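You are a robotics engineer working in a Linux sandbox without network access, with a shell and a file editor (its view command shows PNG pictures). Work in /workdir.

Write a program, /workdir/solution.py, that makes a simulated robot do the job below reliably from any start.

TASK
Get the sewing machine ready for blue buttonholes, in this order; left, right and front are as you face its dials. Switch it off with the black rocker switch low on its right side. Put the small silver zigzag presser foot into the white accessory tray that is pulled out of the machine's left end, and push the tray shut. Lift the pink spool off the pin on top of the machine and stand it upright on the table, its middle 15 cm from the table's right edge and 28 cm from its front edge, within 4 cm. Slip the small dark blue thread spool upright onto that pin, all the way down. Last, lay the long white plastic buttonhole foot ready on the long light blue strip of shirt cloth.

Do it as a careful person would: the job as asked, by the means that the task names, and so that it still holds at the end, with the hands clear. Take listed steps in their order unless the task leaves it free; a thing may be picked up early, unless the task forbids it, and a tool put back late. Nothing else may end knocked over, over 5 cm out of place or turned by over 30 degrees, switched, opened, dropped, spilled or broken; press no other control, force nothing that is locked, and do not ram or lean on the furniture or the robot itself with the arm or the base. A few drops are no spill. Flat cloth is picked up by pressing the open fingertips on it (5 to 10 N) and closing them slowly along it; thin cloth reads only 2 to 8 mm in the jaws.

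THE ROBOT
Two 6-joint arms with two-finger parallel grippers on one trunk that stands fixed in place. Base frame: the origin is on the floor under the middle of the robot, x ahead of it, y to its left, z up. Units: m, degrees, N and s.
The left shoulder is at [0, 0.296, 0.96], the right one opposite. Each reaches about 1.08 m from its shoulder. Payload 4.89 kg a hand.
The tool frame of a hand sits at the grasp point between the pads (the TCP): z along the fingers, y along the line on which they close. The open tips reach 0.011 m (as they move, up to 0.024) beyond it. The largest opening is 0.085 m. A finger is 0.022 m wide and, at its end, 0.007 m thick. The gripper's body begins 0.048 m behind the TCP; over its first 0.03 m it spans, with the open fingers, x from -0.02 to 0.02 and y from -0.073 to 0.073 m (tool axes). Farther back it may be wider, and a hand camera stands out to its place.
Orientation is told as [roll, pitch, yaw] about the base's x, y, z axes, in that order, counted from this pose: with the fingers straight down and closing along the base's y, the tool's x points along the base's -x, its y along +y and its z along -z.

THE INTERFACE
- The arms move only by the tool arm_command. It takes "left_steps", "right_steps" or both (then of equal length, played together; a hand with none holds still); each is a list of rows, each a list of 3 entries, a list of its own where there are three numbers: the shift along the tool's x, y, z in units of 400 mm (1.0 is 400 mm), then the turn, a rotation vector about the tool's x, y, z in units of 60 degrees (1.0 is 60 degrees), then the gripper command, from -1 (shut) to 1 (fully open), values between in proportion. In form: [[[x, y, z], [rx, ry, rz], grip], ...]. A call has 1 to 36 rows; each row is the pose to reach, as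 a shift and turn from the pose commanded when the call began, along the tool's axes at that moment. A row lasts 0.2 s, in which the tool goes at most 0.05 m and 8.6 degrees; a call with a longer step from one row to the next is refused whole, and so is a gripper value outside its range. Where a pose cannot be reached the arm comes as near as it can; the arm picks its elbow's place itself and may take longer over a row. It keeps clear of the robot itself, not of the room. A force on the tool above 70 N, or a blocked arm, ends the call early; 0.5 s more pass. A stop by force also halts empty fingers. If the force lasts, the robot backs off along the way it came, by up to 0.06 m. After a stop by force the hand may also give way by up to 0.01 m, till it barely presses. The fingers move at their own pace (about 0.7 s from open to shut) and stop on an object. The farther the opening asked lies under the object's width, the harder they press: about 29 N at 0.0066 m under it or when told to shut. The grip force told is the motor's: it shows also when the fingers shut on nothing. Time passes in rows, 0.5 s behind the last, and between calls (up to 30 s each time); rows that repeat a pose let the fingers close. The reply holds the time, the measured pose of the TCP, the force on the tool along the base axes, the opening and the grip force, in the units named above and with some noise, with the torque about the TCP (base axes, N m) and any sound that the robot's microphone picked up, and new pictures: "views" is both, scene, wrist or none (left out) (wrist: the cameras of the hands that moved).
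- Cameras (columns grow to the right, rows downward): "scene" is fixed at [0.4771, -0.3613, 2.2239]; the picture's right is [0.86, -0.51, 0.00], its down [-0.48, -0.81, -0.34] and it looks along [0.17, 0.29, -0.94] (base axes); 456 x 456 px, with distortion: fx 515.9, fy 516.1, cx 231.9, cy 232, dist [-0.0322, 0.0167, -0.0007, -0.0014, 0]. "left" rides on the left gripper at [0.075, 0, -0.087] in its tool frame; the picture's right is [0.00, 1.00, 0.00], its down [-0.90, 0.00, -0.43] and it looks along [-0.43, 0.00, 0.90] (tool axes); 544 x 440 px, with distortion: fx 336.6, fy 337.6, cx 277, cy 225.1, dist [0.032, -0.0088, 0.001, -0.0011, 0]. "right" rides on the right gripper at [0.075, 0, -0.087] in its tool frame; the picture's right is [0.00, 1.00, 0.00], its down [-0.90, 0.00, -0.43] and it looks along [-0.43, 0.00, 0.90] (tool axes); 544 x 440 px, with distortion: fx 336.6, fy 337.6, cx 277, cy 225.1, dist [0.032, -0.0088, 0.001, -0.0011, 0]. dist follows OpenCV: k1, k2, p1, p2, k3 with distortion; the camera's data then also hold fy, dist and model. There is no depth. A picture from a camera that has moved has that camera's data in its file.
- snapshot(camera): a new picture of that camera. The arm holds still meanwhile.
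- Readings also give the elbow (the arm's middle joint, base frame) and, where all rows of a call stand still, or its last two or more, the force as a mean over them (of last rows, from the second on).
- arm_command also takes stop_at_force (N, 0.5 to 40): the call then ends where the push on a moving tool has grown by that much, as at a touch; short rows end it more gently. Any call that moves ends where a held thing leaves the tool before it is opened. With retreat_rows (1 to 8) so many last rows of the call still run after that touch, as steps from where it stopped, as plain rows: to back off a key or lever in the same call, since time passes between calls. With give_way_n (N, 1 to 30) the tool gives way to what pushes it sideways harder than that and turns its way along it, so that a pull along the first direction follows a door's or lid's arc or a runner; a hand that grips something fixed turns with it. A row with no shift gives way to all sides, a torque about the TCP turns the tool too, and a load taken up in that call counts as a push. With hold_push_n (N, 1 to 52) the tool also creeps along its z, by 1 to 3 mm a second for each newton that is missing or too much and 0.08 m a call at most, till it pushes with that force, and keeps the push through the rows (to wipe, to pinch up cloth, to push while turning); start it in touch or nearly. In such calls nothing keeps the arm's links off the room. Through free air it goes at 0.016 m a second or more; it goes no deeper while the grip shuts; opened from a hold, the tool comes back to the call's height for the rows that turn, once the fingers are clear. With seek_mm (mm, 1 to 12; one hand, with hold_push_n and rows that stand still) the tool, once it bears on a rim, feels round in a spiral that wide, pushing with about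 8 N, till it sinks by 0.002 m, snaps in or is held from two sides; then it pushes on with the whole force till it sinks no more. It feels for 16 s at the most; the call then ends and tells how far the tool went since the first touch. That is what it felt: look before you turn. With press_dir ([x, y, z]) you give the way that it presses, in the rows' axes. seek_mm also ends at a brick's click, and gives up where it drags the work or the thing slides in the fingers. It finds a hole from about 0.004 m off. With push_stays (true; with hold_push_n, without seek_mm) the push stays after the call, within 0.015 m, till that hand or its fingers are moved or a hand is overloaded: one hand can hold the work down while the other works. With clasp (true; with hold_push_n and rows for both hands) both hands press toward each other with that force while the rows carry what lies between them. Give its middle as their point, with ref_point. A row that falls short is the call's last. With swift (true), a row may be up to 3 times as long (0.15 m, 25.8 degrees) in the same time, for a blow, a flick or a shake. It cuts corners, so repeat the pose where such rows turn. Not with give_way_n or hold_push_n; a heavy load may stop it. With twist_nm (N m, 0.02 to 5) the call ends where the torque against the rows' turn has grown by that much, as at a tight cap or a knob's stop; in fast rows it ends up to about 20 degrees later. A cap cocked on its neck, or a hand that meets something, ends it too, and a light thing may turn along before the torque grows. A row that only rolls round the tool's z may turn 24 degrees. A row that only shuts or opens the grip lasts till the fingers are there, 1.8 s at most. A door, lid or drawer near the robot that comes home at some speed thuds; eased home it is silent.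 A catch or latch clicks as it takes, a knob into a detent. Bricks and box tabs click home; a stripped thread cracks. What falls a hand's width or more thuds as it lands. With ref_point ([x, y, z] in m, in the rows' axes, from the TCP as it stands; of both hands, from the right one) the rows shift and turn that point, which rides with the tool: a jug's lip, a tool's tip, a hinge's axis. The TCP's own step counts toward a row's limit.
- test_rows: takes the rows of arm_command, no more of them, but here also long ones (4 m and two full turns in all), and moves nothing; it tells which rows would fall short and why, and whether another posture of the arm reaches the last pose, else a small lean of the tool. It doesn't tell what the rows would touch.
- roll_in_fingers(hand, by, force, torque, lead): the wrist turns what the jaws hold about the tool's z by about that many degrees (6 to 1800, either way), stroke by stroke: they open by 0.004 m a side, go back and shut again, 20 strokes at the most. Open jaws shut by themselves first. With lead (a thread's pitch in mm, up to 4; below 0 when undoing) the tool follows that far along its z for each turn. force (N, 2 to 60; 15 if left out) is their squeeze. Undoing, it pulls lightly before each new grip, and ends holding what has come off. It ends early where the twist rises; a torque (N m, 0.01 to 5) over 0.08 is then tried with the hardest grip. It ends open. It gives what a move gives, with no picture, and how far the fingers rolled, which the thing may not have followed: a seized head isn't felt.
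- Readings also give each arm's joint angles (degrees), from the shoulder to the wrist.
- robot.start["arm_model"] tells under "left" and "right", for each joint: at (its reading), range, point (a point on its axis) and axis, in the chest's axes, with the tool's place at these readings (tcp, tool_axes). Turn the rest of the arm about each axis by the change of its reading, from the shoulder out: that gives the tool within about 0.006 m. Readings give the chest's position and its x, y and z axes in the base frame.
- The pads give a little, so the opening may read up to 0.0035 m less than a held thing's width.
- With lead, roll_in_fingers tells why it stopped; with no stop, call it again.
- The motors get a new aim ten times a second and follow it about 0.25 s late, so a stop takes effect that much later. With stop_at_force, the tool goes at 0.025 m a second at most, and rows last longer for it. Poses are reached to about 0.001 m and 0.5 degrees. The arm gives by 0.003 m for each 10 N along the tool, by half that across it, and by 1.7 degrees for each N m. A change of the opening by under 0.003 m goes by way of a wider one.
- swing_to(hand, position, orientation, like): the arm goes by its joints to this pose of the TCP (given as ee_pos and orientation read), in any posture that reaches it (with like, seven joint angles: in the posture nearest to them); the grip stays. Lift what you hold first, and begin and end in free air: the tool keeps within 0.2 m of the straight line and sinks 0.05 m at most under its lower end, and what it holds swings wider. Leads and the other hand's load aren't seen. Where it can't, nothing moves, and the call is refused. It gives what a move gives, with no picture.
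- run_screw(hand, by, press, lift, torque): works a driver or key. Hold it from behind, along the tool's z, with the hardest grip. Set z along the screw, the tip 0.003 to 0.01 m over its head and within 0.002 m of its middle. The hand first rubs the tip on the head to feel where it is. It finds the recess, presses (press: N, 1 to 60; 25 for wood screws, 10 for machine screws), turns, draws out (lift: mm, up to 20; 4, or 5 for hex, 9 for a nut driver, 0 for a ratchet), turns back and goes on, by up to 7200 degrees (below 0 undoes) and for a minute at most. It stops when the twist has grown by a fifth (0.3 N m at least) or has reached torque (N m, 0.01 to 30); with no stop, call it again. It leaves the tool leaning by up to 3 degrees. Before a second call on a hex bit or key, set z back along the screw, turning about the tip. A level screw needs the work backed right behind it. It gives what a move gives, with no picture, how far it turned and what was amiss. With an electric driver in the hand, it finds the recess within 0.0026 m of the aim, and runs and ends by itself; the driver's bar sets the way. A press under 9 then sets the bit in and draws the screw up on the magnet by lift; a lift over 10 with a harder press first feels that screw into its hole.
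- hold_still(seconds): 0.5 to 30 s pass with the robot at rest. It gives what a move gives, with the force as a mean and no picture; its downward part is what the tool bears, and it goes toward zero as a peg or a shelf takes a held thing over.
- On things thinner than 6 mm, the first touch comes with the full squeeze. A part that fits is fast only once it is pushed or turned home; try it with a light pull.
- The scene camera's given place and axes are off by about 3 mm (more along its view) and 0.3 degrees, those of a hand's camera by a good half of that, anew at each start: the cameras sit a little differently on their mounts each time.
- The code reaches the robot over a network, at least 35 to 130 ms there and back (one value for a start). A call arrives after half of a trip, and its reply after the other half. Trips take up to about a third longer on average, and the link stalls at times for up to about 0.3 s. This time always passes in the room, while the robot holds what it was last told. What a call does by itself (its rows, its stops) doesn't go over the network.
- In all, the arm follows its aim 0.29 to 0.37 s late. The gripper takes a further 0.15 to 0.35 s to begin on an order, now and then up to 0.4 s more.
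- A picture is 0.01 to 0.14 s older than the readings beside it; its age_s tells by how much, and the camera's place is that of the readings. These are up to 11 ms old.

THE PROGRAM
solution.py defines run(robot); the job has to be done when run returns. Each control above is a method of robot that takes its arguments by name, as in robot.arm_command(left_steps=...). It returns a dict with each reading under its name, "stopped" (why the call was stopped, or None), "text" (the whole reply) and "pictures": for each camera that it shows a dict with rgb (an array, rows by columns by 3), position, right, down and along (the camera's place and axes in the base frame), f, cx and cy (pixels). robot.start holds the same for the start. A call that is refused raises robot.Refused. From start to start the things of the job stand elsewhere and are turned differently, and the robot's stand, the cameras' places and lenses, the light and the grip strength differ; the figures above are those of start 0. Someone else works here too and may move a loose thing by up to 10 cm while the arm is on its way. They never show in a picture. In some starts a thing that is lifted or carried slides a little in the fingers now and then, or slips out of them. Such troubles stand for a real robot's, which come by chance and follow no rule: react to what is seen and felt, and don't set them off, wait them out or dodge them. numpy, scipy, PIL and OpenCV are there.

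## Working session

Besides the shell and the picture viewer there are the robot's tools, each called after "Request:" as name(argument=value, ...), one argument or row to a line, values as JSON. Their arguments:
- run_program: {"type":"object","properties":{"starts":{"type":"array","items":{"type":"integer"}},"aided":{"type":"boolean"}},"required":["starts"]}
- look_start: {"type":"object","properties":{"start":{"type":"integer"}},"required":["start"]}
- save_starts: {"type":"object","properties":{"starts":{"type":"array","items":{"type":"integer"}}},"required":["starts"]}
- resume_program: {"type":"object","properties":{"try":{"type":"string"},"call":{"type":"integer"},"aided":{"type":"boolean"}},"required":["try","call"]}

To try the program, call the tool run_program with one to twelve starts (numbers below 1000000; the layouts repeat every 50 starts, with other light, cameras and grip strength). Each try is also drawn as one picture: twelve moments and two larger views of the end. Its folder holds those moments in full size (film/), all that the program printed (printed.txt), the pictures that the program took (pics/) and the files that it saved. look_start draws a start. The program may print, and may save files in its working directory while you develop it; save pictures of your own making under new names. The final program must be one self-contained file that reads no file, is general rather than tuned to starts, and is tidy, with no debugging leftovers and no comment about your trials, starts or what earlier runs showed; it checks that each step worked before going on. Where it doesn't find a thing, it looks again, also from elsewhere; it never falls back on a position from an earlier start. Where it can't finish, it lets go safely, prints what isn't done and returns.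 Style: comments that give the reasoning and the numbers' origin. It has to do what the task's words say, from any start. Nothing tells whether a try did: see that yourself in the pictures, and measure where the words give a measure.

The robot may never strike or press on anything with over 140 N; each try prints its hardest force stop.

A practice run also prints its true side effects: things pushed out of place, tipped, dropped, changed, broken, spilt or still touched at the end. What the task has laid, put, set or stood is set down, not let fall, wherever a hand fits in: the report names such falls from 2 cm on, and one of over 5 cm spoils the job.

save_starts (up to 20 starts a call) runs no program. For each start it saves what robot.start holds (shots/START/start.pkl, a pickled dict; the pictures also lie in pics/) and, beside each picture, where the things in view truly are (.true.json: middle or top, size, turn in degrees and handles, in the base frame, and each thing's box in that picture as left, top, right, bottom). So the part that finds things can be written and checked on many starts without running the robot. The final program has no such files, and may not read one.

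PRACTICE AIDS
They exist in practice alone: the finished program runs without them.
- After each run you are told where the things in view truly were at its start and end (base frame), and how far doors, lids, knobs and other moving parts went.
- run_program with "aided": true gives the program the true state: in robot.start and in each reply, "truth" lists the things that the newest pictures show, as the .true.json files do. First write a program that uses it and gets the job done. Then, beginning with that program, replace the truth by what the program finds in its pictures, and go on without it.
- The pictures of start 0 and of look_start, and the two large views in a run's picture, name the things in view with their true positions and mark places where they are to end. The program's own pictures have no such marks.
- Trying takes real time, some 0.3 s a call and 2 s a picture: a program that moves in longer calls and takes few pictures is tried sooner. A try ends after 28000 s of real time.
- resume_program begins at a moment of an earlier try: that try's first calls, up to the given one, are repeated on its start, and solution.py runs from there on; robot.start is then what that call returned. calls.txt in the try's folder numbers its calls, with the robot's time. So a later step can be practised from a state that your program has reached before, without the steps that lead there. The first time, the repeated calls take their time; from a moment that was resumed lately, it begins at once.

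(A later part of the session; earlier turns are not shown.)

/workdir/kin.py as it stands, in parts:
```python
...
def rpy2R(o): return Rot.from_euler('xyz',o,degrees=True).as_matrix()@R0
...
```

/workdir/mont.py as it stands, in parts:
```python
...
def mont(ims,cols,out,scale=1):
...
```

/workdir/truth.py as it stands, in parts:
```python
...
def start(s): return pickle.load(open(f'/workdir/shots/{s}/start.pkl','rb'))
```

View /workdir/v/a.png

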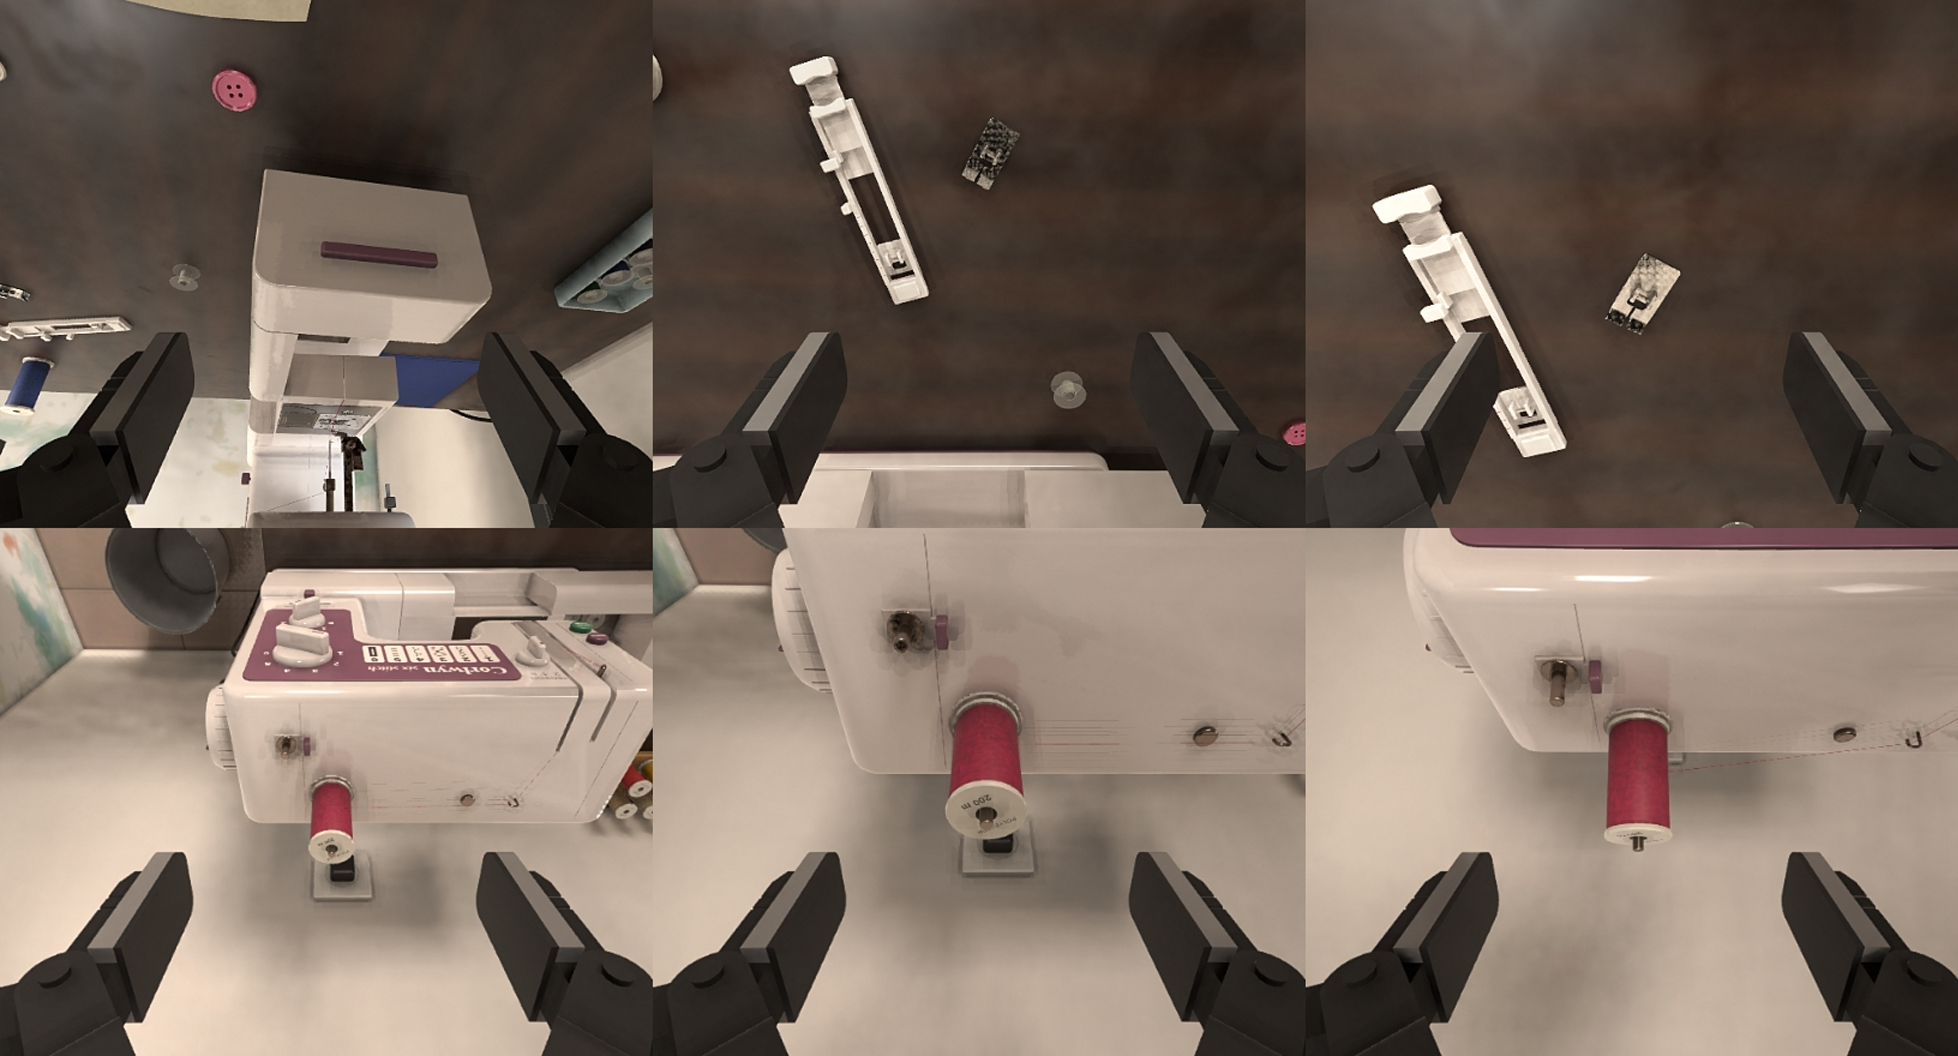

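View /workdir/v/b.png

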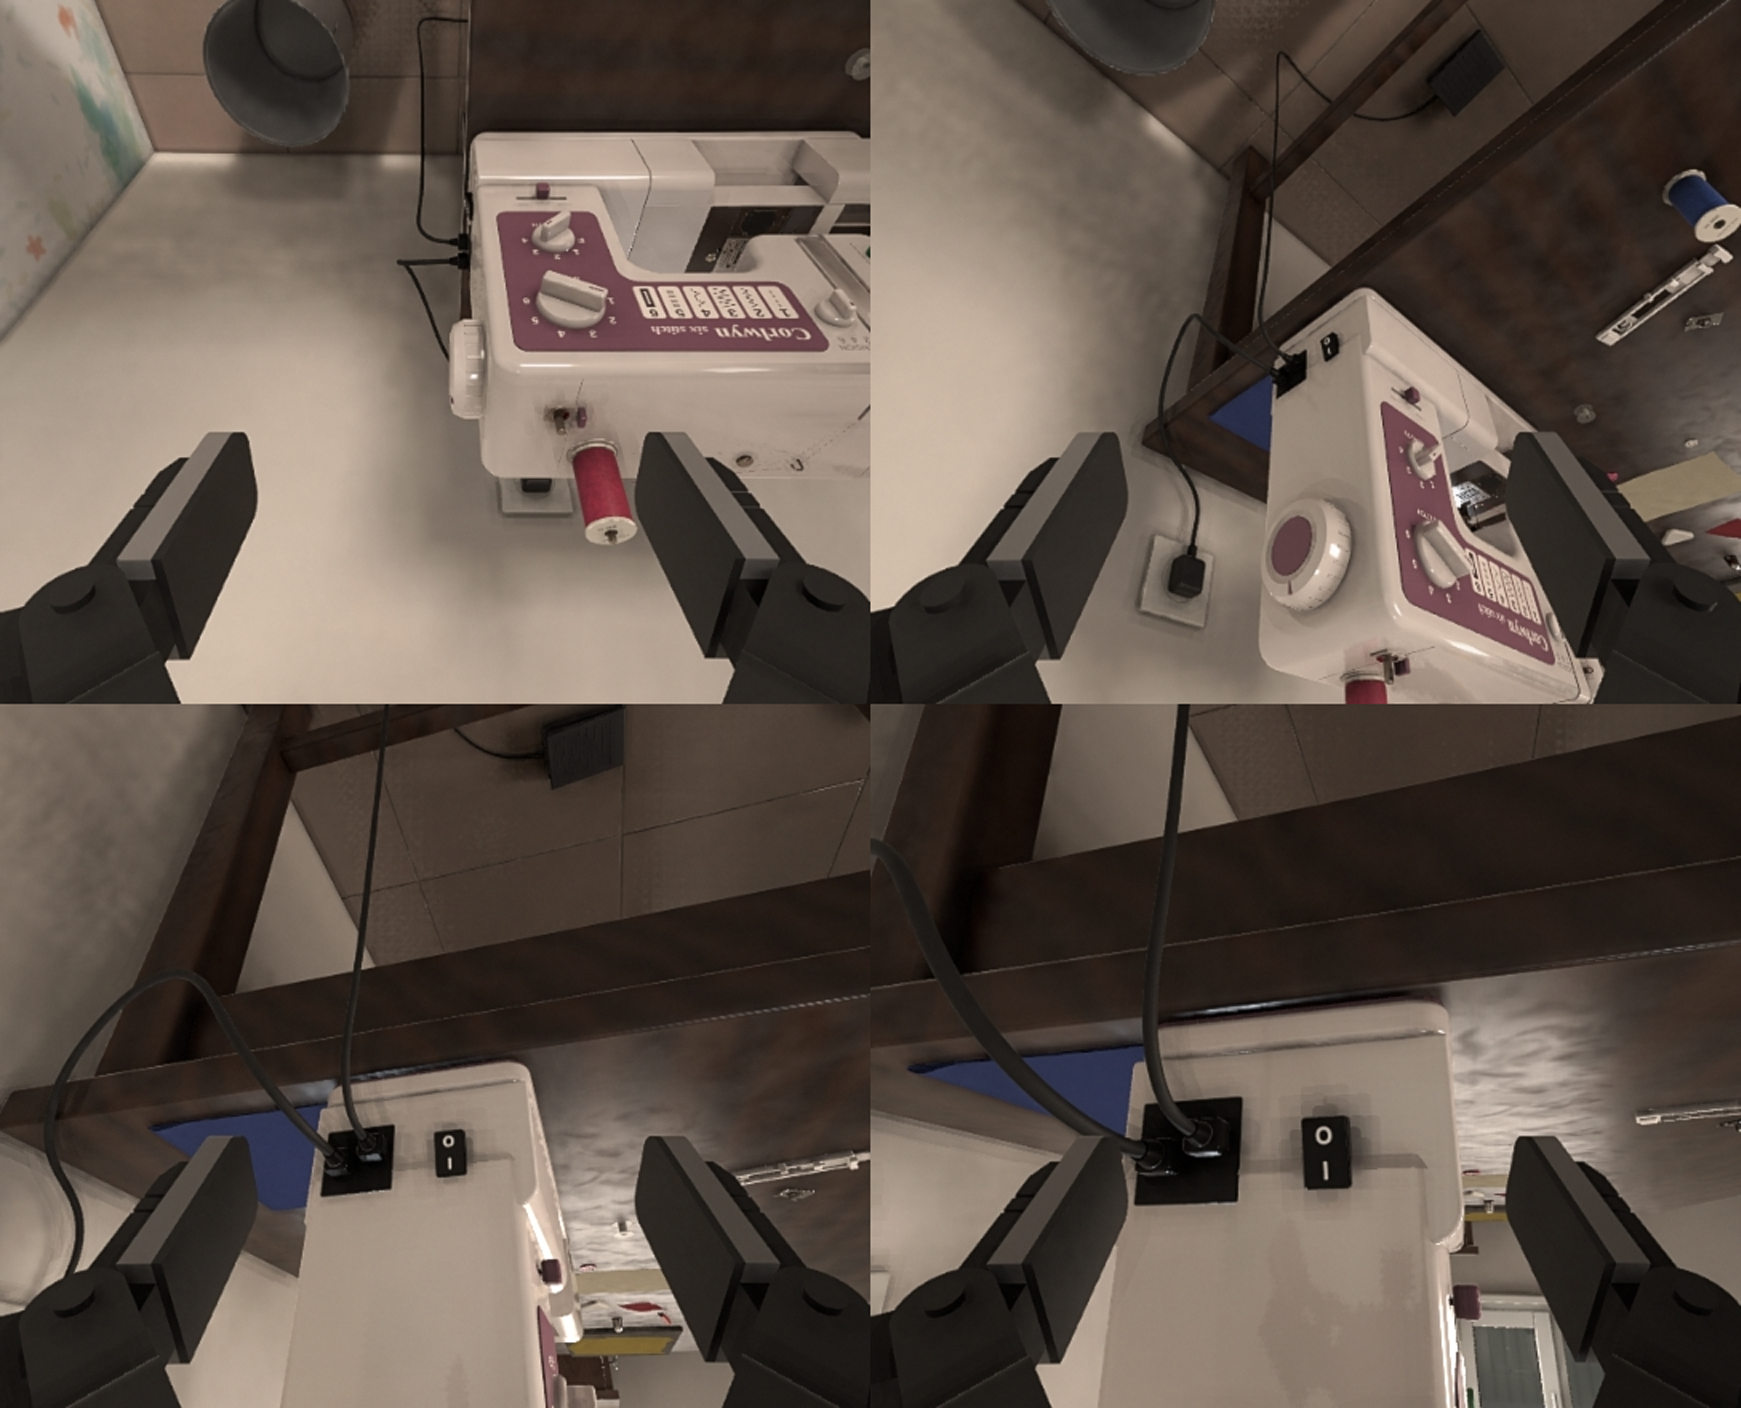

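View /workdir/runs/005_start6/film.png

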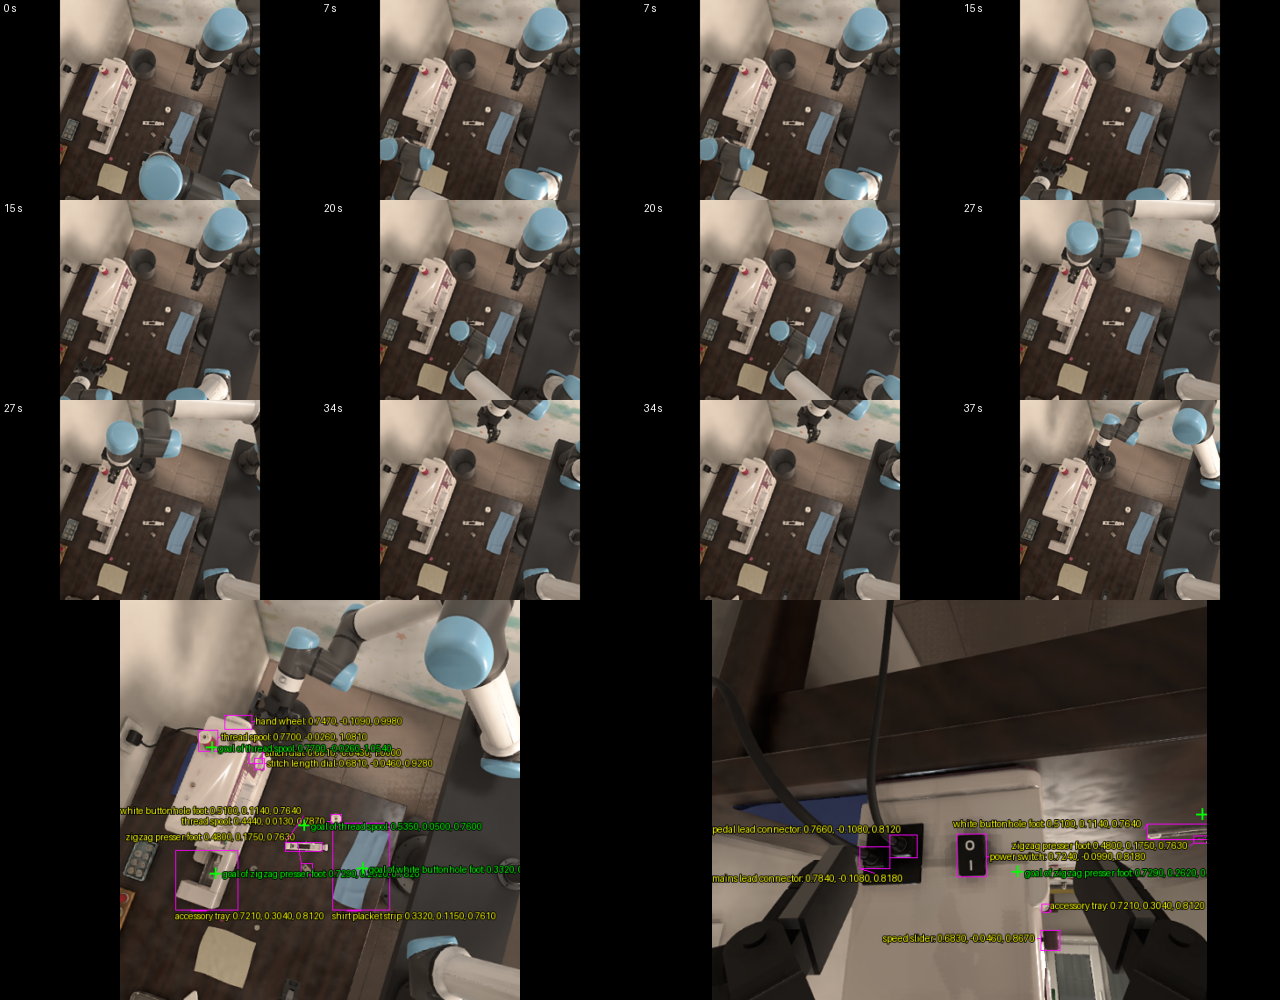

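```bash
cd /workdir; cat > geo.py <<'E'
import json,cv2,numpy as np
class Cam:
    def __init__(s,path):
        d=json.load(open(path+'.json')); s.d=d
        s.img=cv2.imread(path+'.png')
        s.p=np.array(d['position']); s.R=np.array([d['right'],d['down'],d['along']])
        s.K=np.array([[d['f'],0,d['cx']],[0,d['fy'],d['cy']],[0,0,1]]); s.dist=np.array(d['dist'],float)
    def ray(s,uv):
        n=cv2.undistortPoints(np.array(uv,float).reshape(-1,1,2),s.K,s.dist).reshape(-1,2)
        r=np.c_[n,np.ones(len(n))]@s.R
        return (r/np.linalg.norm(r,axis=1)[:,None]).squeeze()
    def proj(s,X):
        c=(np.array(X,float).reshape(-1,3)-s.p)@s.R.T
        return cv2.projectPoints(c,np.zeros(3),np.zeros(3),s.K,s.dist)[0].squeeze()
    def plane(s,uv,v,ax=2):
        r=s.ray(uv); return s.p+r*((v-s.p[ax])/r[...,ax])[...,None]
def tri(obs):
    A=np.zeros((3,3));b=np.zeros(3)
    for c,uv in obs:
        r=c.ray(uv);M=np.eye(3)-np.outer(r,r);A+=M;b+=M@c.p
    X=np.linalg.solve(A,b)
    return X,[np.round(c.proj(X)-uv,1).tolist() for c,uv in obs]
def crop(c,x0,y0,x1,y1,k=4,step=20,gamma=1):
    im=c.img if hasattr(c,'img') else c
    im=(255*(im/255.)**gamma).astype(np.uint8)
    o=cv2.resize(im[y0:y1,x0:x1],None,fx=k,fy=k,interpolation=cv2.INTER_CUBIC)
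    if step:
      for x in range(-(-x0//step)*step,x1,step):
        X=int((x-x0+.5)*k); cv2.line(o,(X,0),(X,8),(0,255,0),1); cv2.putText(o,str(x),(X-10,20),0,.35,(0,255,255))
        for y in range(-(-y0//step)*step,y1,step):
            cv2.circle(o,(X,int((y-y0+.5)*k)),1,(0,255,0),-1)
      for y in range(-(-y0//step)*step,y1,step):
        Y=int((y-y0+.5)*k); cv2.putText(o,str(y),(0,Y+4),0,.35,(0,255,255))
    return o
E
python3 - <<'E'
import sys; sys.path.insert(0,'/workdir')
from geo import *; from mont import mont
p='/workdir/runs/005_start6/pics/'
P=np.array([0.77,-0.026,0])
c4=Cam(p+'004_left');c7=Cam(p+'007_left');c9=Cam(p+'009_left');c11=Cam(p+'011_left');c14=Cam(p+'014_left')
# montage coordinates -> pixel
m=lambda x,y,i,j:((x+.5)/1.2-.5-544*j,(y+.5)/1.2-.5-440*i)
def T(n,*o):
    X,e=tri(o); print(n,(X-P).round(4),e)
T('cap back inner top',(c4,m(1639,292,0,2)),(c7,m(449,771,1,0)),(c9,m(1138,817,1,1)),(c11,m(1602,906,1,2)))
T('cap/front corner',(c7,m(286,772,1,0)),(c9,m(947,820,1,1)),(c11,m(1601,752,1,2)),(c4,m(1639,172,0,2)))
T('cap back outer',(c4,m(1704,293,0,2)),(c7,m(460,682,1,0)),(c9,m(1155,705,1,1)),(c11,m(1683,907,1,2)))
T('arm end back top',(c4,m(1488,298,0,2)),(c7,m(433,928,1,0)),(c9,m(1110,993,1,1)),(c11,m(1407,914,1,2)))
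T('front cover end inner',(c4,m(1436,172,0,2)),(c7,m(297,946,1,0)),(c9,m(941,1021,1,1)),(c11,m(1369,752,1,2)))
T('bobbin1',(c4,m(1593,186,0,2)),(c7,m(331,787,1,0)),(c11,m(1556,787,1,2)))
T('bobbin2',(c4,m(1551,181,0,2)),(c7,m(325,827,1,0)),(c9,m(977,872,1,1)),(c11,m(1509,781,1,2)))
T('bin back at arm',(c4,m(1497,227,0,2)),(c7,m(368,885,1,0)),(c9,m(1030,938,1,1)),(c11,m(1441,831,1,2)))
T('pink button',(c4,m(1737,90,0,2)),(c7,m(228,609,1,0)),(c9,m(857,609,1,1)),(c11,m(1711,696,1,2)))
T('loose bobbin',(c4,m(1507,23,0,2)),(c7,m(197,841,1,0)),(c11,m(1479,634,1,2)))
c24=Cam(p+'024_right');c26=Cam(p+'026_right');c28=Cam(p+'028_right')
T('pin tip',(c24,m(332,852,1,0)),(c26,m(987,822,1,1)),(c28,m(1638,850,1,2)))
print('pin true tip proj',c28.proj(P+[0,0,1.108]),m(1638,834,1,2))
mont([crop(c11,90,160,280,300,5,20,.7),crop(c9,190,220,380,360,5,20,.7),crop(Cam(p+'037_right'),150,220,340,360,5,20,.7),crop(c26,190,130,380,290,5,20,1)],2,'/workdir/v/a.png')
E
ls runs/005_start6/film
```

```text
cap back inner top [0.0184 0.3404 0.8458] [[-0.2, 2.6], [-1.6, -1.3], [-3.9, -1.1], [-0.9, 1.2]]
cap/front corner [-0.0619  0.3398  0.8453] [[2.7, -1.3], [-14.2, -3.0], [-2.2, 4.2], [-1.1, 3.6]]
cap back outer [0.0179 0.3842 0.8467] [[-0.6, 1.8], [-1.4, -1.2], [-1.7, -0.6], [-0.4, 0.0]]
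arm end back top [0.0227 0.2358 0.8426] [[-1.0, 0.6], [-0.0, -2.8], [-1.3, 2.3], [0.4, 0.6]]
front cover end inner [-0.0634  0.2212  0.8452] [[0.4, 1.0], [-1.3, -0.4], [-1.0, -1.0], [-1.8, 1.6]]
bobbin1 [-0.0419  0.3061  0.7887] [[-0.5, 0.5], [-1.2, -0.6], [0.1, 0.7]]
bobbin2 [-0.0458  0.2761  0.7918] [[-0.3, 1.0], [-0.8, 0.6], [-1.5, -1.5], [-0.1, 1.1]]
bin back at arm [-0.0147  0.2358  0.803 ] [[-0.0, 0.7], [-0.1, -0.2], [-2.2, -0.7], [-0.5, 1.4]]
pink button [-0.1056  0.4133  0.7575] [[-0.3, 0.4], [-1.1, -0.4], [-0.3, -0.6], [-0.5, 0.7]]
loose bobbin [-0.146   0.2514  0.7672] [[-0.7, 1.2], [-1.1, -0.8], [-0.1, 0.1]]
pin tip [-4.0000e-03  4.0000e-04  1.1128e+00] [[0.2, 0.5], [-0.7, -0.9], [0.2, 0.0]]
pin true tip proj [276.40685789 261.00332846] (276.91666666666674, 254.91666666666674)
00_0s.png
01_7s.png
02_7s.png
03_15s.png
04_15s.png
05_20s.png
06_20s.png
07_27s.png
08_27s.png
09_34s.png
10_34s.png
11_37s.png
```

View /workdir/v/a.png

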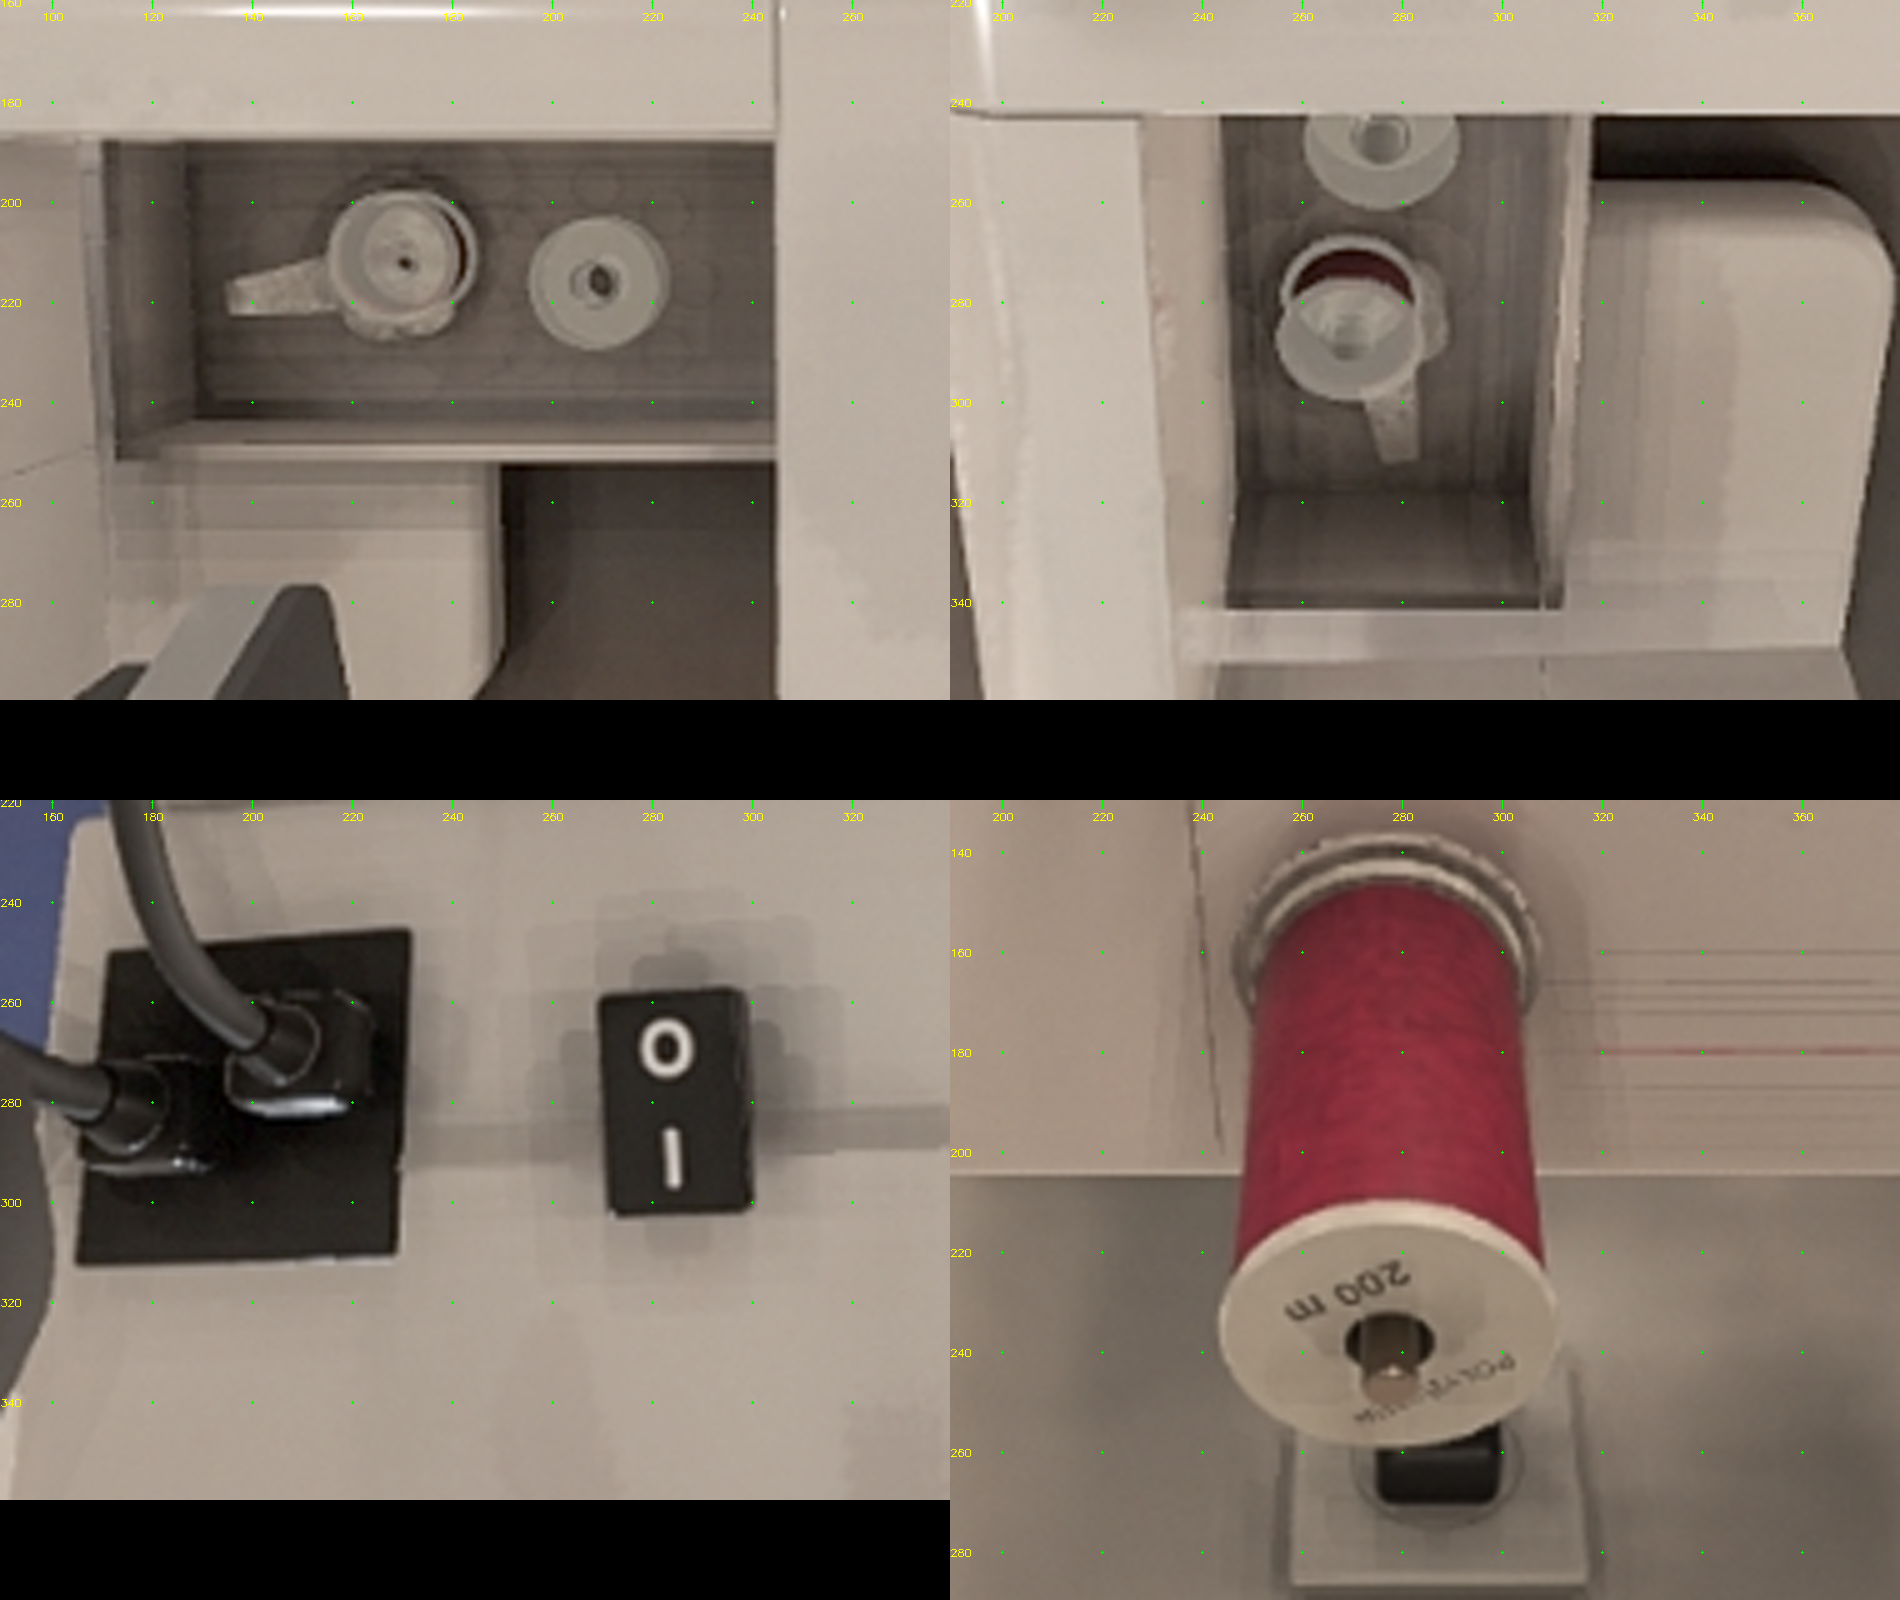

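```bash
cd /workdir; python3 - <<'E'
from geo import *; from mont import mont; from truth import *
ims=[]
for s in [0,26,38,47]:
    c=Cam(f'shots/{s}/pics/000_scene'); ims.append(crop(c,228,0,456,228,4,20,.8))
mont(ims,2,'v/a.png')
ims=[]
for s in [0,1,2,3,4,5]:
    c=Cam(f'shots/{s}/pics/000_right'); ims.append(crop(c,0,255,180,440,3,20,.6))
c=Cam('shots/1/pics/000_scene'); ims.append(crop(c,50,40,185,178,4,20,.6))
c=Cam('shots/24/pics/000_scene'); ims.append(crop(c,0,30,135,168,4,20,.6))
c=Cam('shots/6/pics/000_scene'); ims.append(crop(c,275,80,410,218,4,20,.6))
mont(ims,3,'v/b.png')
c=Cam('shots/6/pics/000_right'); P=np.array([0.77,-0.026,0])
print('room corner',c.plane([(1060-870)/1.6,390/1.6],0)-P)
for s in range(6):
  d=start(s)
  from kin import rpy2R
  for h in ['left','right']:
    R=rpy2R(d[h+'_orientation']);p=d['pictures'][h]
    print(s,h,(R.T@(p['position']-d[h+'_ee_pos'])).round(4),(R.T@p['along']).round(4),(R.T@p['right']).round(4),p['cx'],p['cy'],p['dist'])
E
```

```text
room corner [ 0.28816464 -0.78118426  0.        ]
0 left [ 0.0757 -0.0003 -0.0874] [-4.303e-01 -9.000e-04  9.027e-01] [-1.6e-03  1.0e+00  4.0e-04] 277.0 225.1 [ 0.032  -0.0088  0.001  -0.0011  0.    ]
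0 right [ 0.0752 -0.0001 -0.0883] [-0.43   -0.0016  0.9028] [-1.7e-03  1.0e+00  8.0e-04] 277.0 225.1 [ 0.032  -0.0088  0.001  -0.0011  0.    ]
1 left [ 0.0752  0.0001 -0.087 ] [-4.315e-01  1.000e-04  9.021e-01] [-3.e-04  1.e+00 -3.e-04] 277.0 225.1 [ 0.032  -0.0088  0.001  -0.0011  0.    ]
1 right [ 0.0749  0.     -0.0879] [-4.320e-01  8.000e-04  9.019e-01] [-3.e-04  1.e+00 -1.e-03] 277.0 225.1 [ 0.032  -0.0088  0.001  -0.0011  0.    ]
2 left [ 0.0749 -0.0003 -0.0871] [-4.310e-01 -1.000e-04  9.024e-01] [-1.e-04  1.e+00  1.e-04] 277.0 225.1 [ 0.032  -0.0088  0.001  -0.0011  0.    ]
2 right [ 0.075  -0.0003 -0.0881] [-0.4313 -0.001   0.9022] [-3.e-04  1.e+00  9.e-04] 277.0 225.1 [ 0.032  -0.0088  0.001  -0.0011  0.    ]
3 left [ 0.0748 -0.0003 -0.0873] [-4.318e-01 -1.000e-04  9.020e-01] [-9.e-04  1.e+00 -4.e-04] 277.0 225.1 [ 0.032  -0.0088  0.001  -0.0011  0.    ]
3 right [ 0.075  -0.0002 -0.0881] [-4.317e-01 -1.000e-04  9.020e-01] [-1.2e-03  1.0e+00 -5.0e-04] 277.0 225.1 [ 0.032  -0.0088  0.001  -0.0011  0.    ]
4 left [ 0.0746 -0.0002 -0.0873] [-4.312e-01 -8.000e-04  9.023e-01] [-1.5e-03  1.0e+00  2.0e-04] 277.0 225.1 [ 0.032  -0.0088  0.001  -0.0011  0.    ]
4 right [ 0.075   0.0002 -0.088 ] [-0.4312 -0.0012  0.9023] [-1.5e-03  1.0e+00  6.0e-04] 277.0 225.1 [ 0.032  -0.0088  0.001  -0.0011  0.    ]
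5 left [ 0.0755 -0.0006 -0.0872] [-4.310e-01  7.000e-04  9.024e-01] [ 7.e-04  1.e+00 -4.e-04] 277.0 225.1 [ 0.032  -0.0088  0.001  -0.0011  0.    ]
5 right [ 0.0752 -0.0002 -0.0883] [-4.310e-01  5.000e-04  9.024e-01] [ 4.e-04  1.e+00 -4.e-04] 277.0 225.1 [ 0.032  -0.0088  0.001  -0.0011  0.    ]
```

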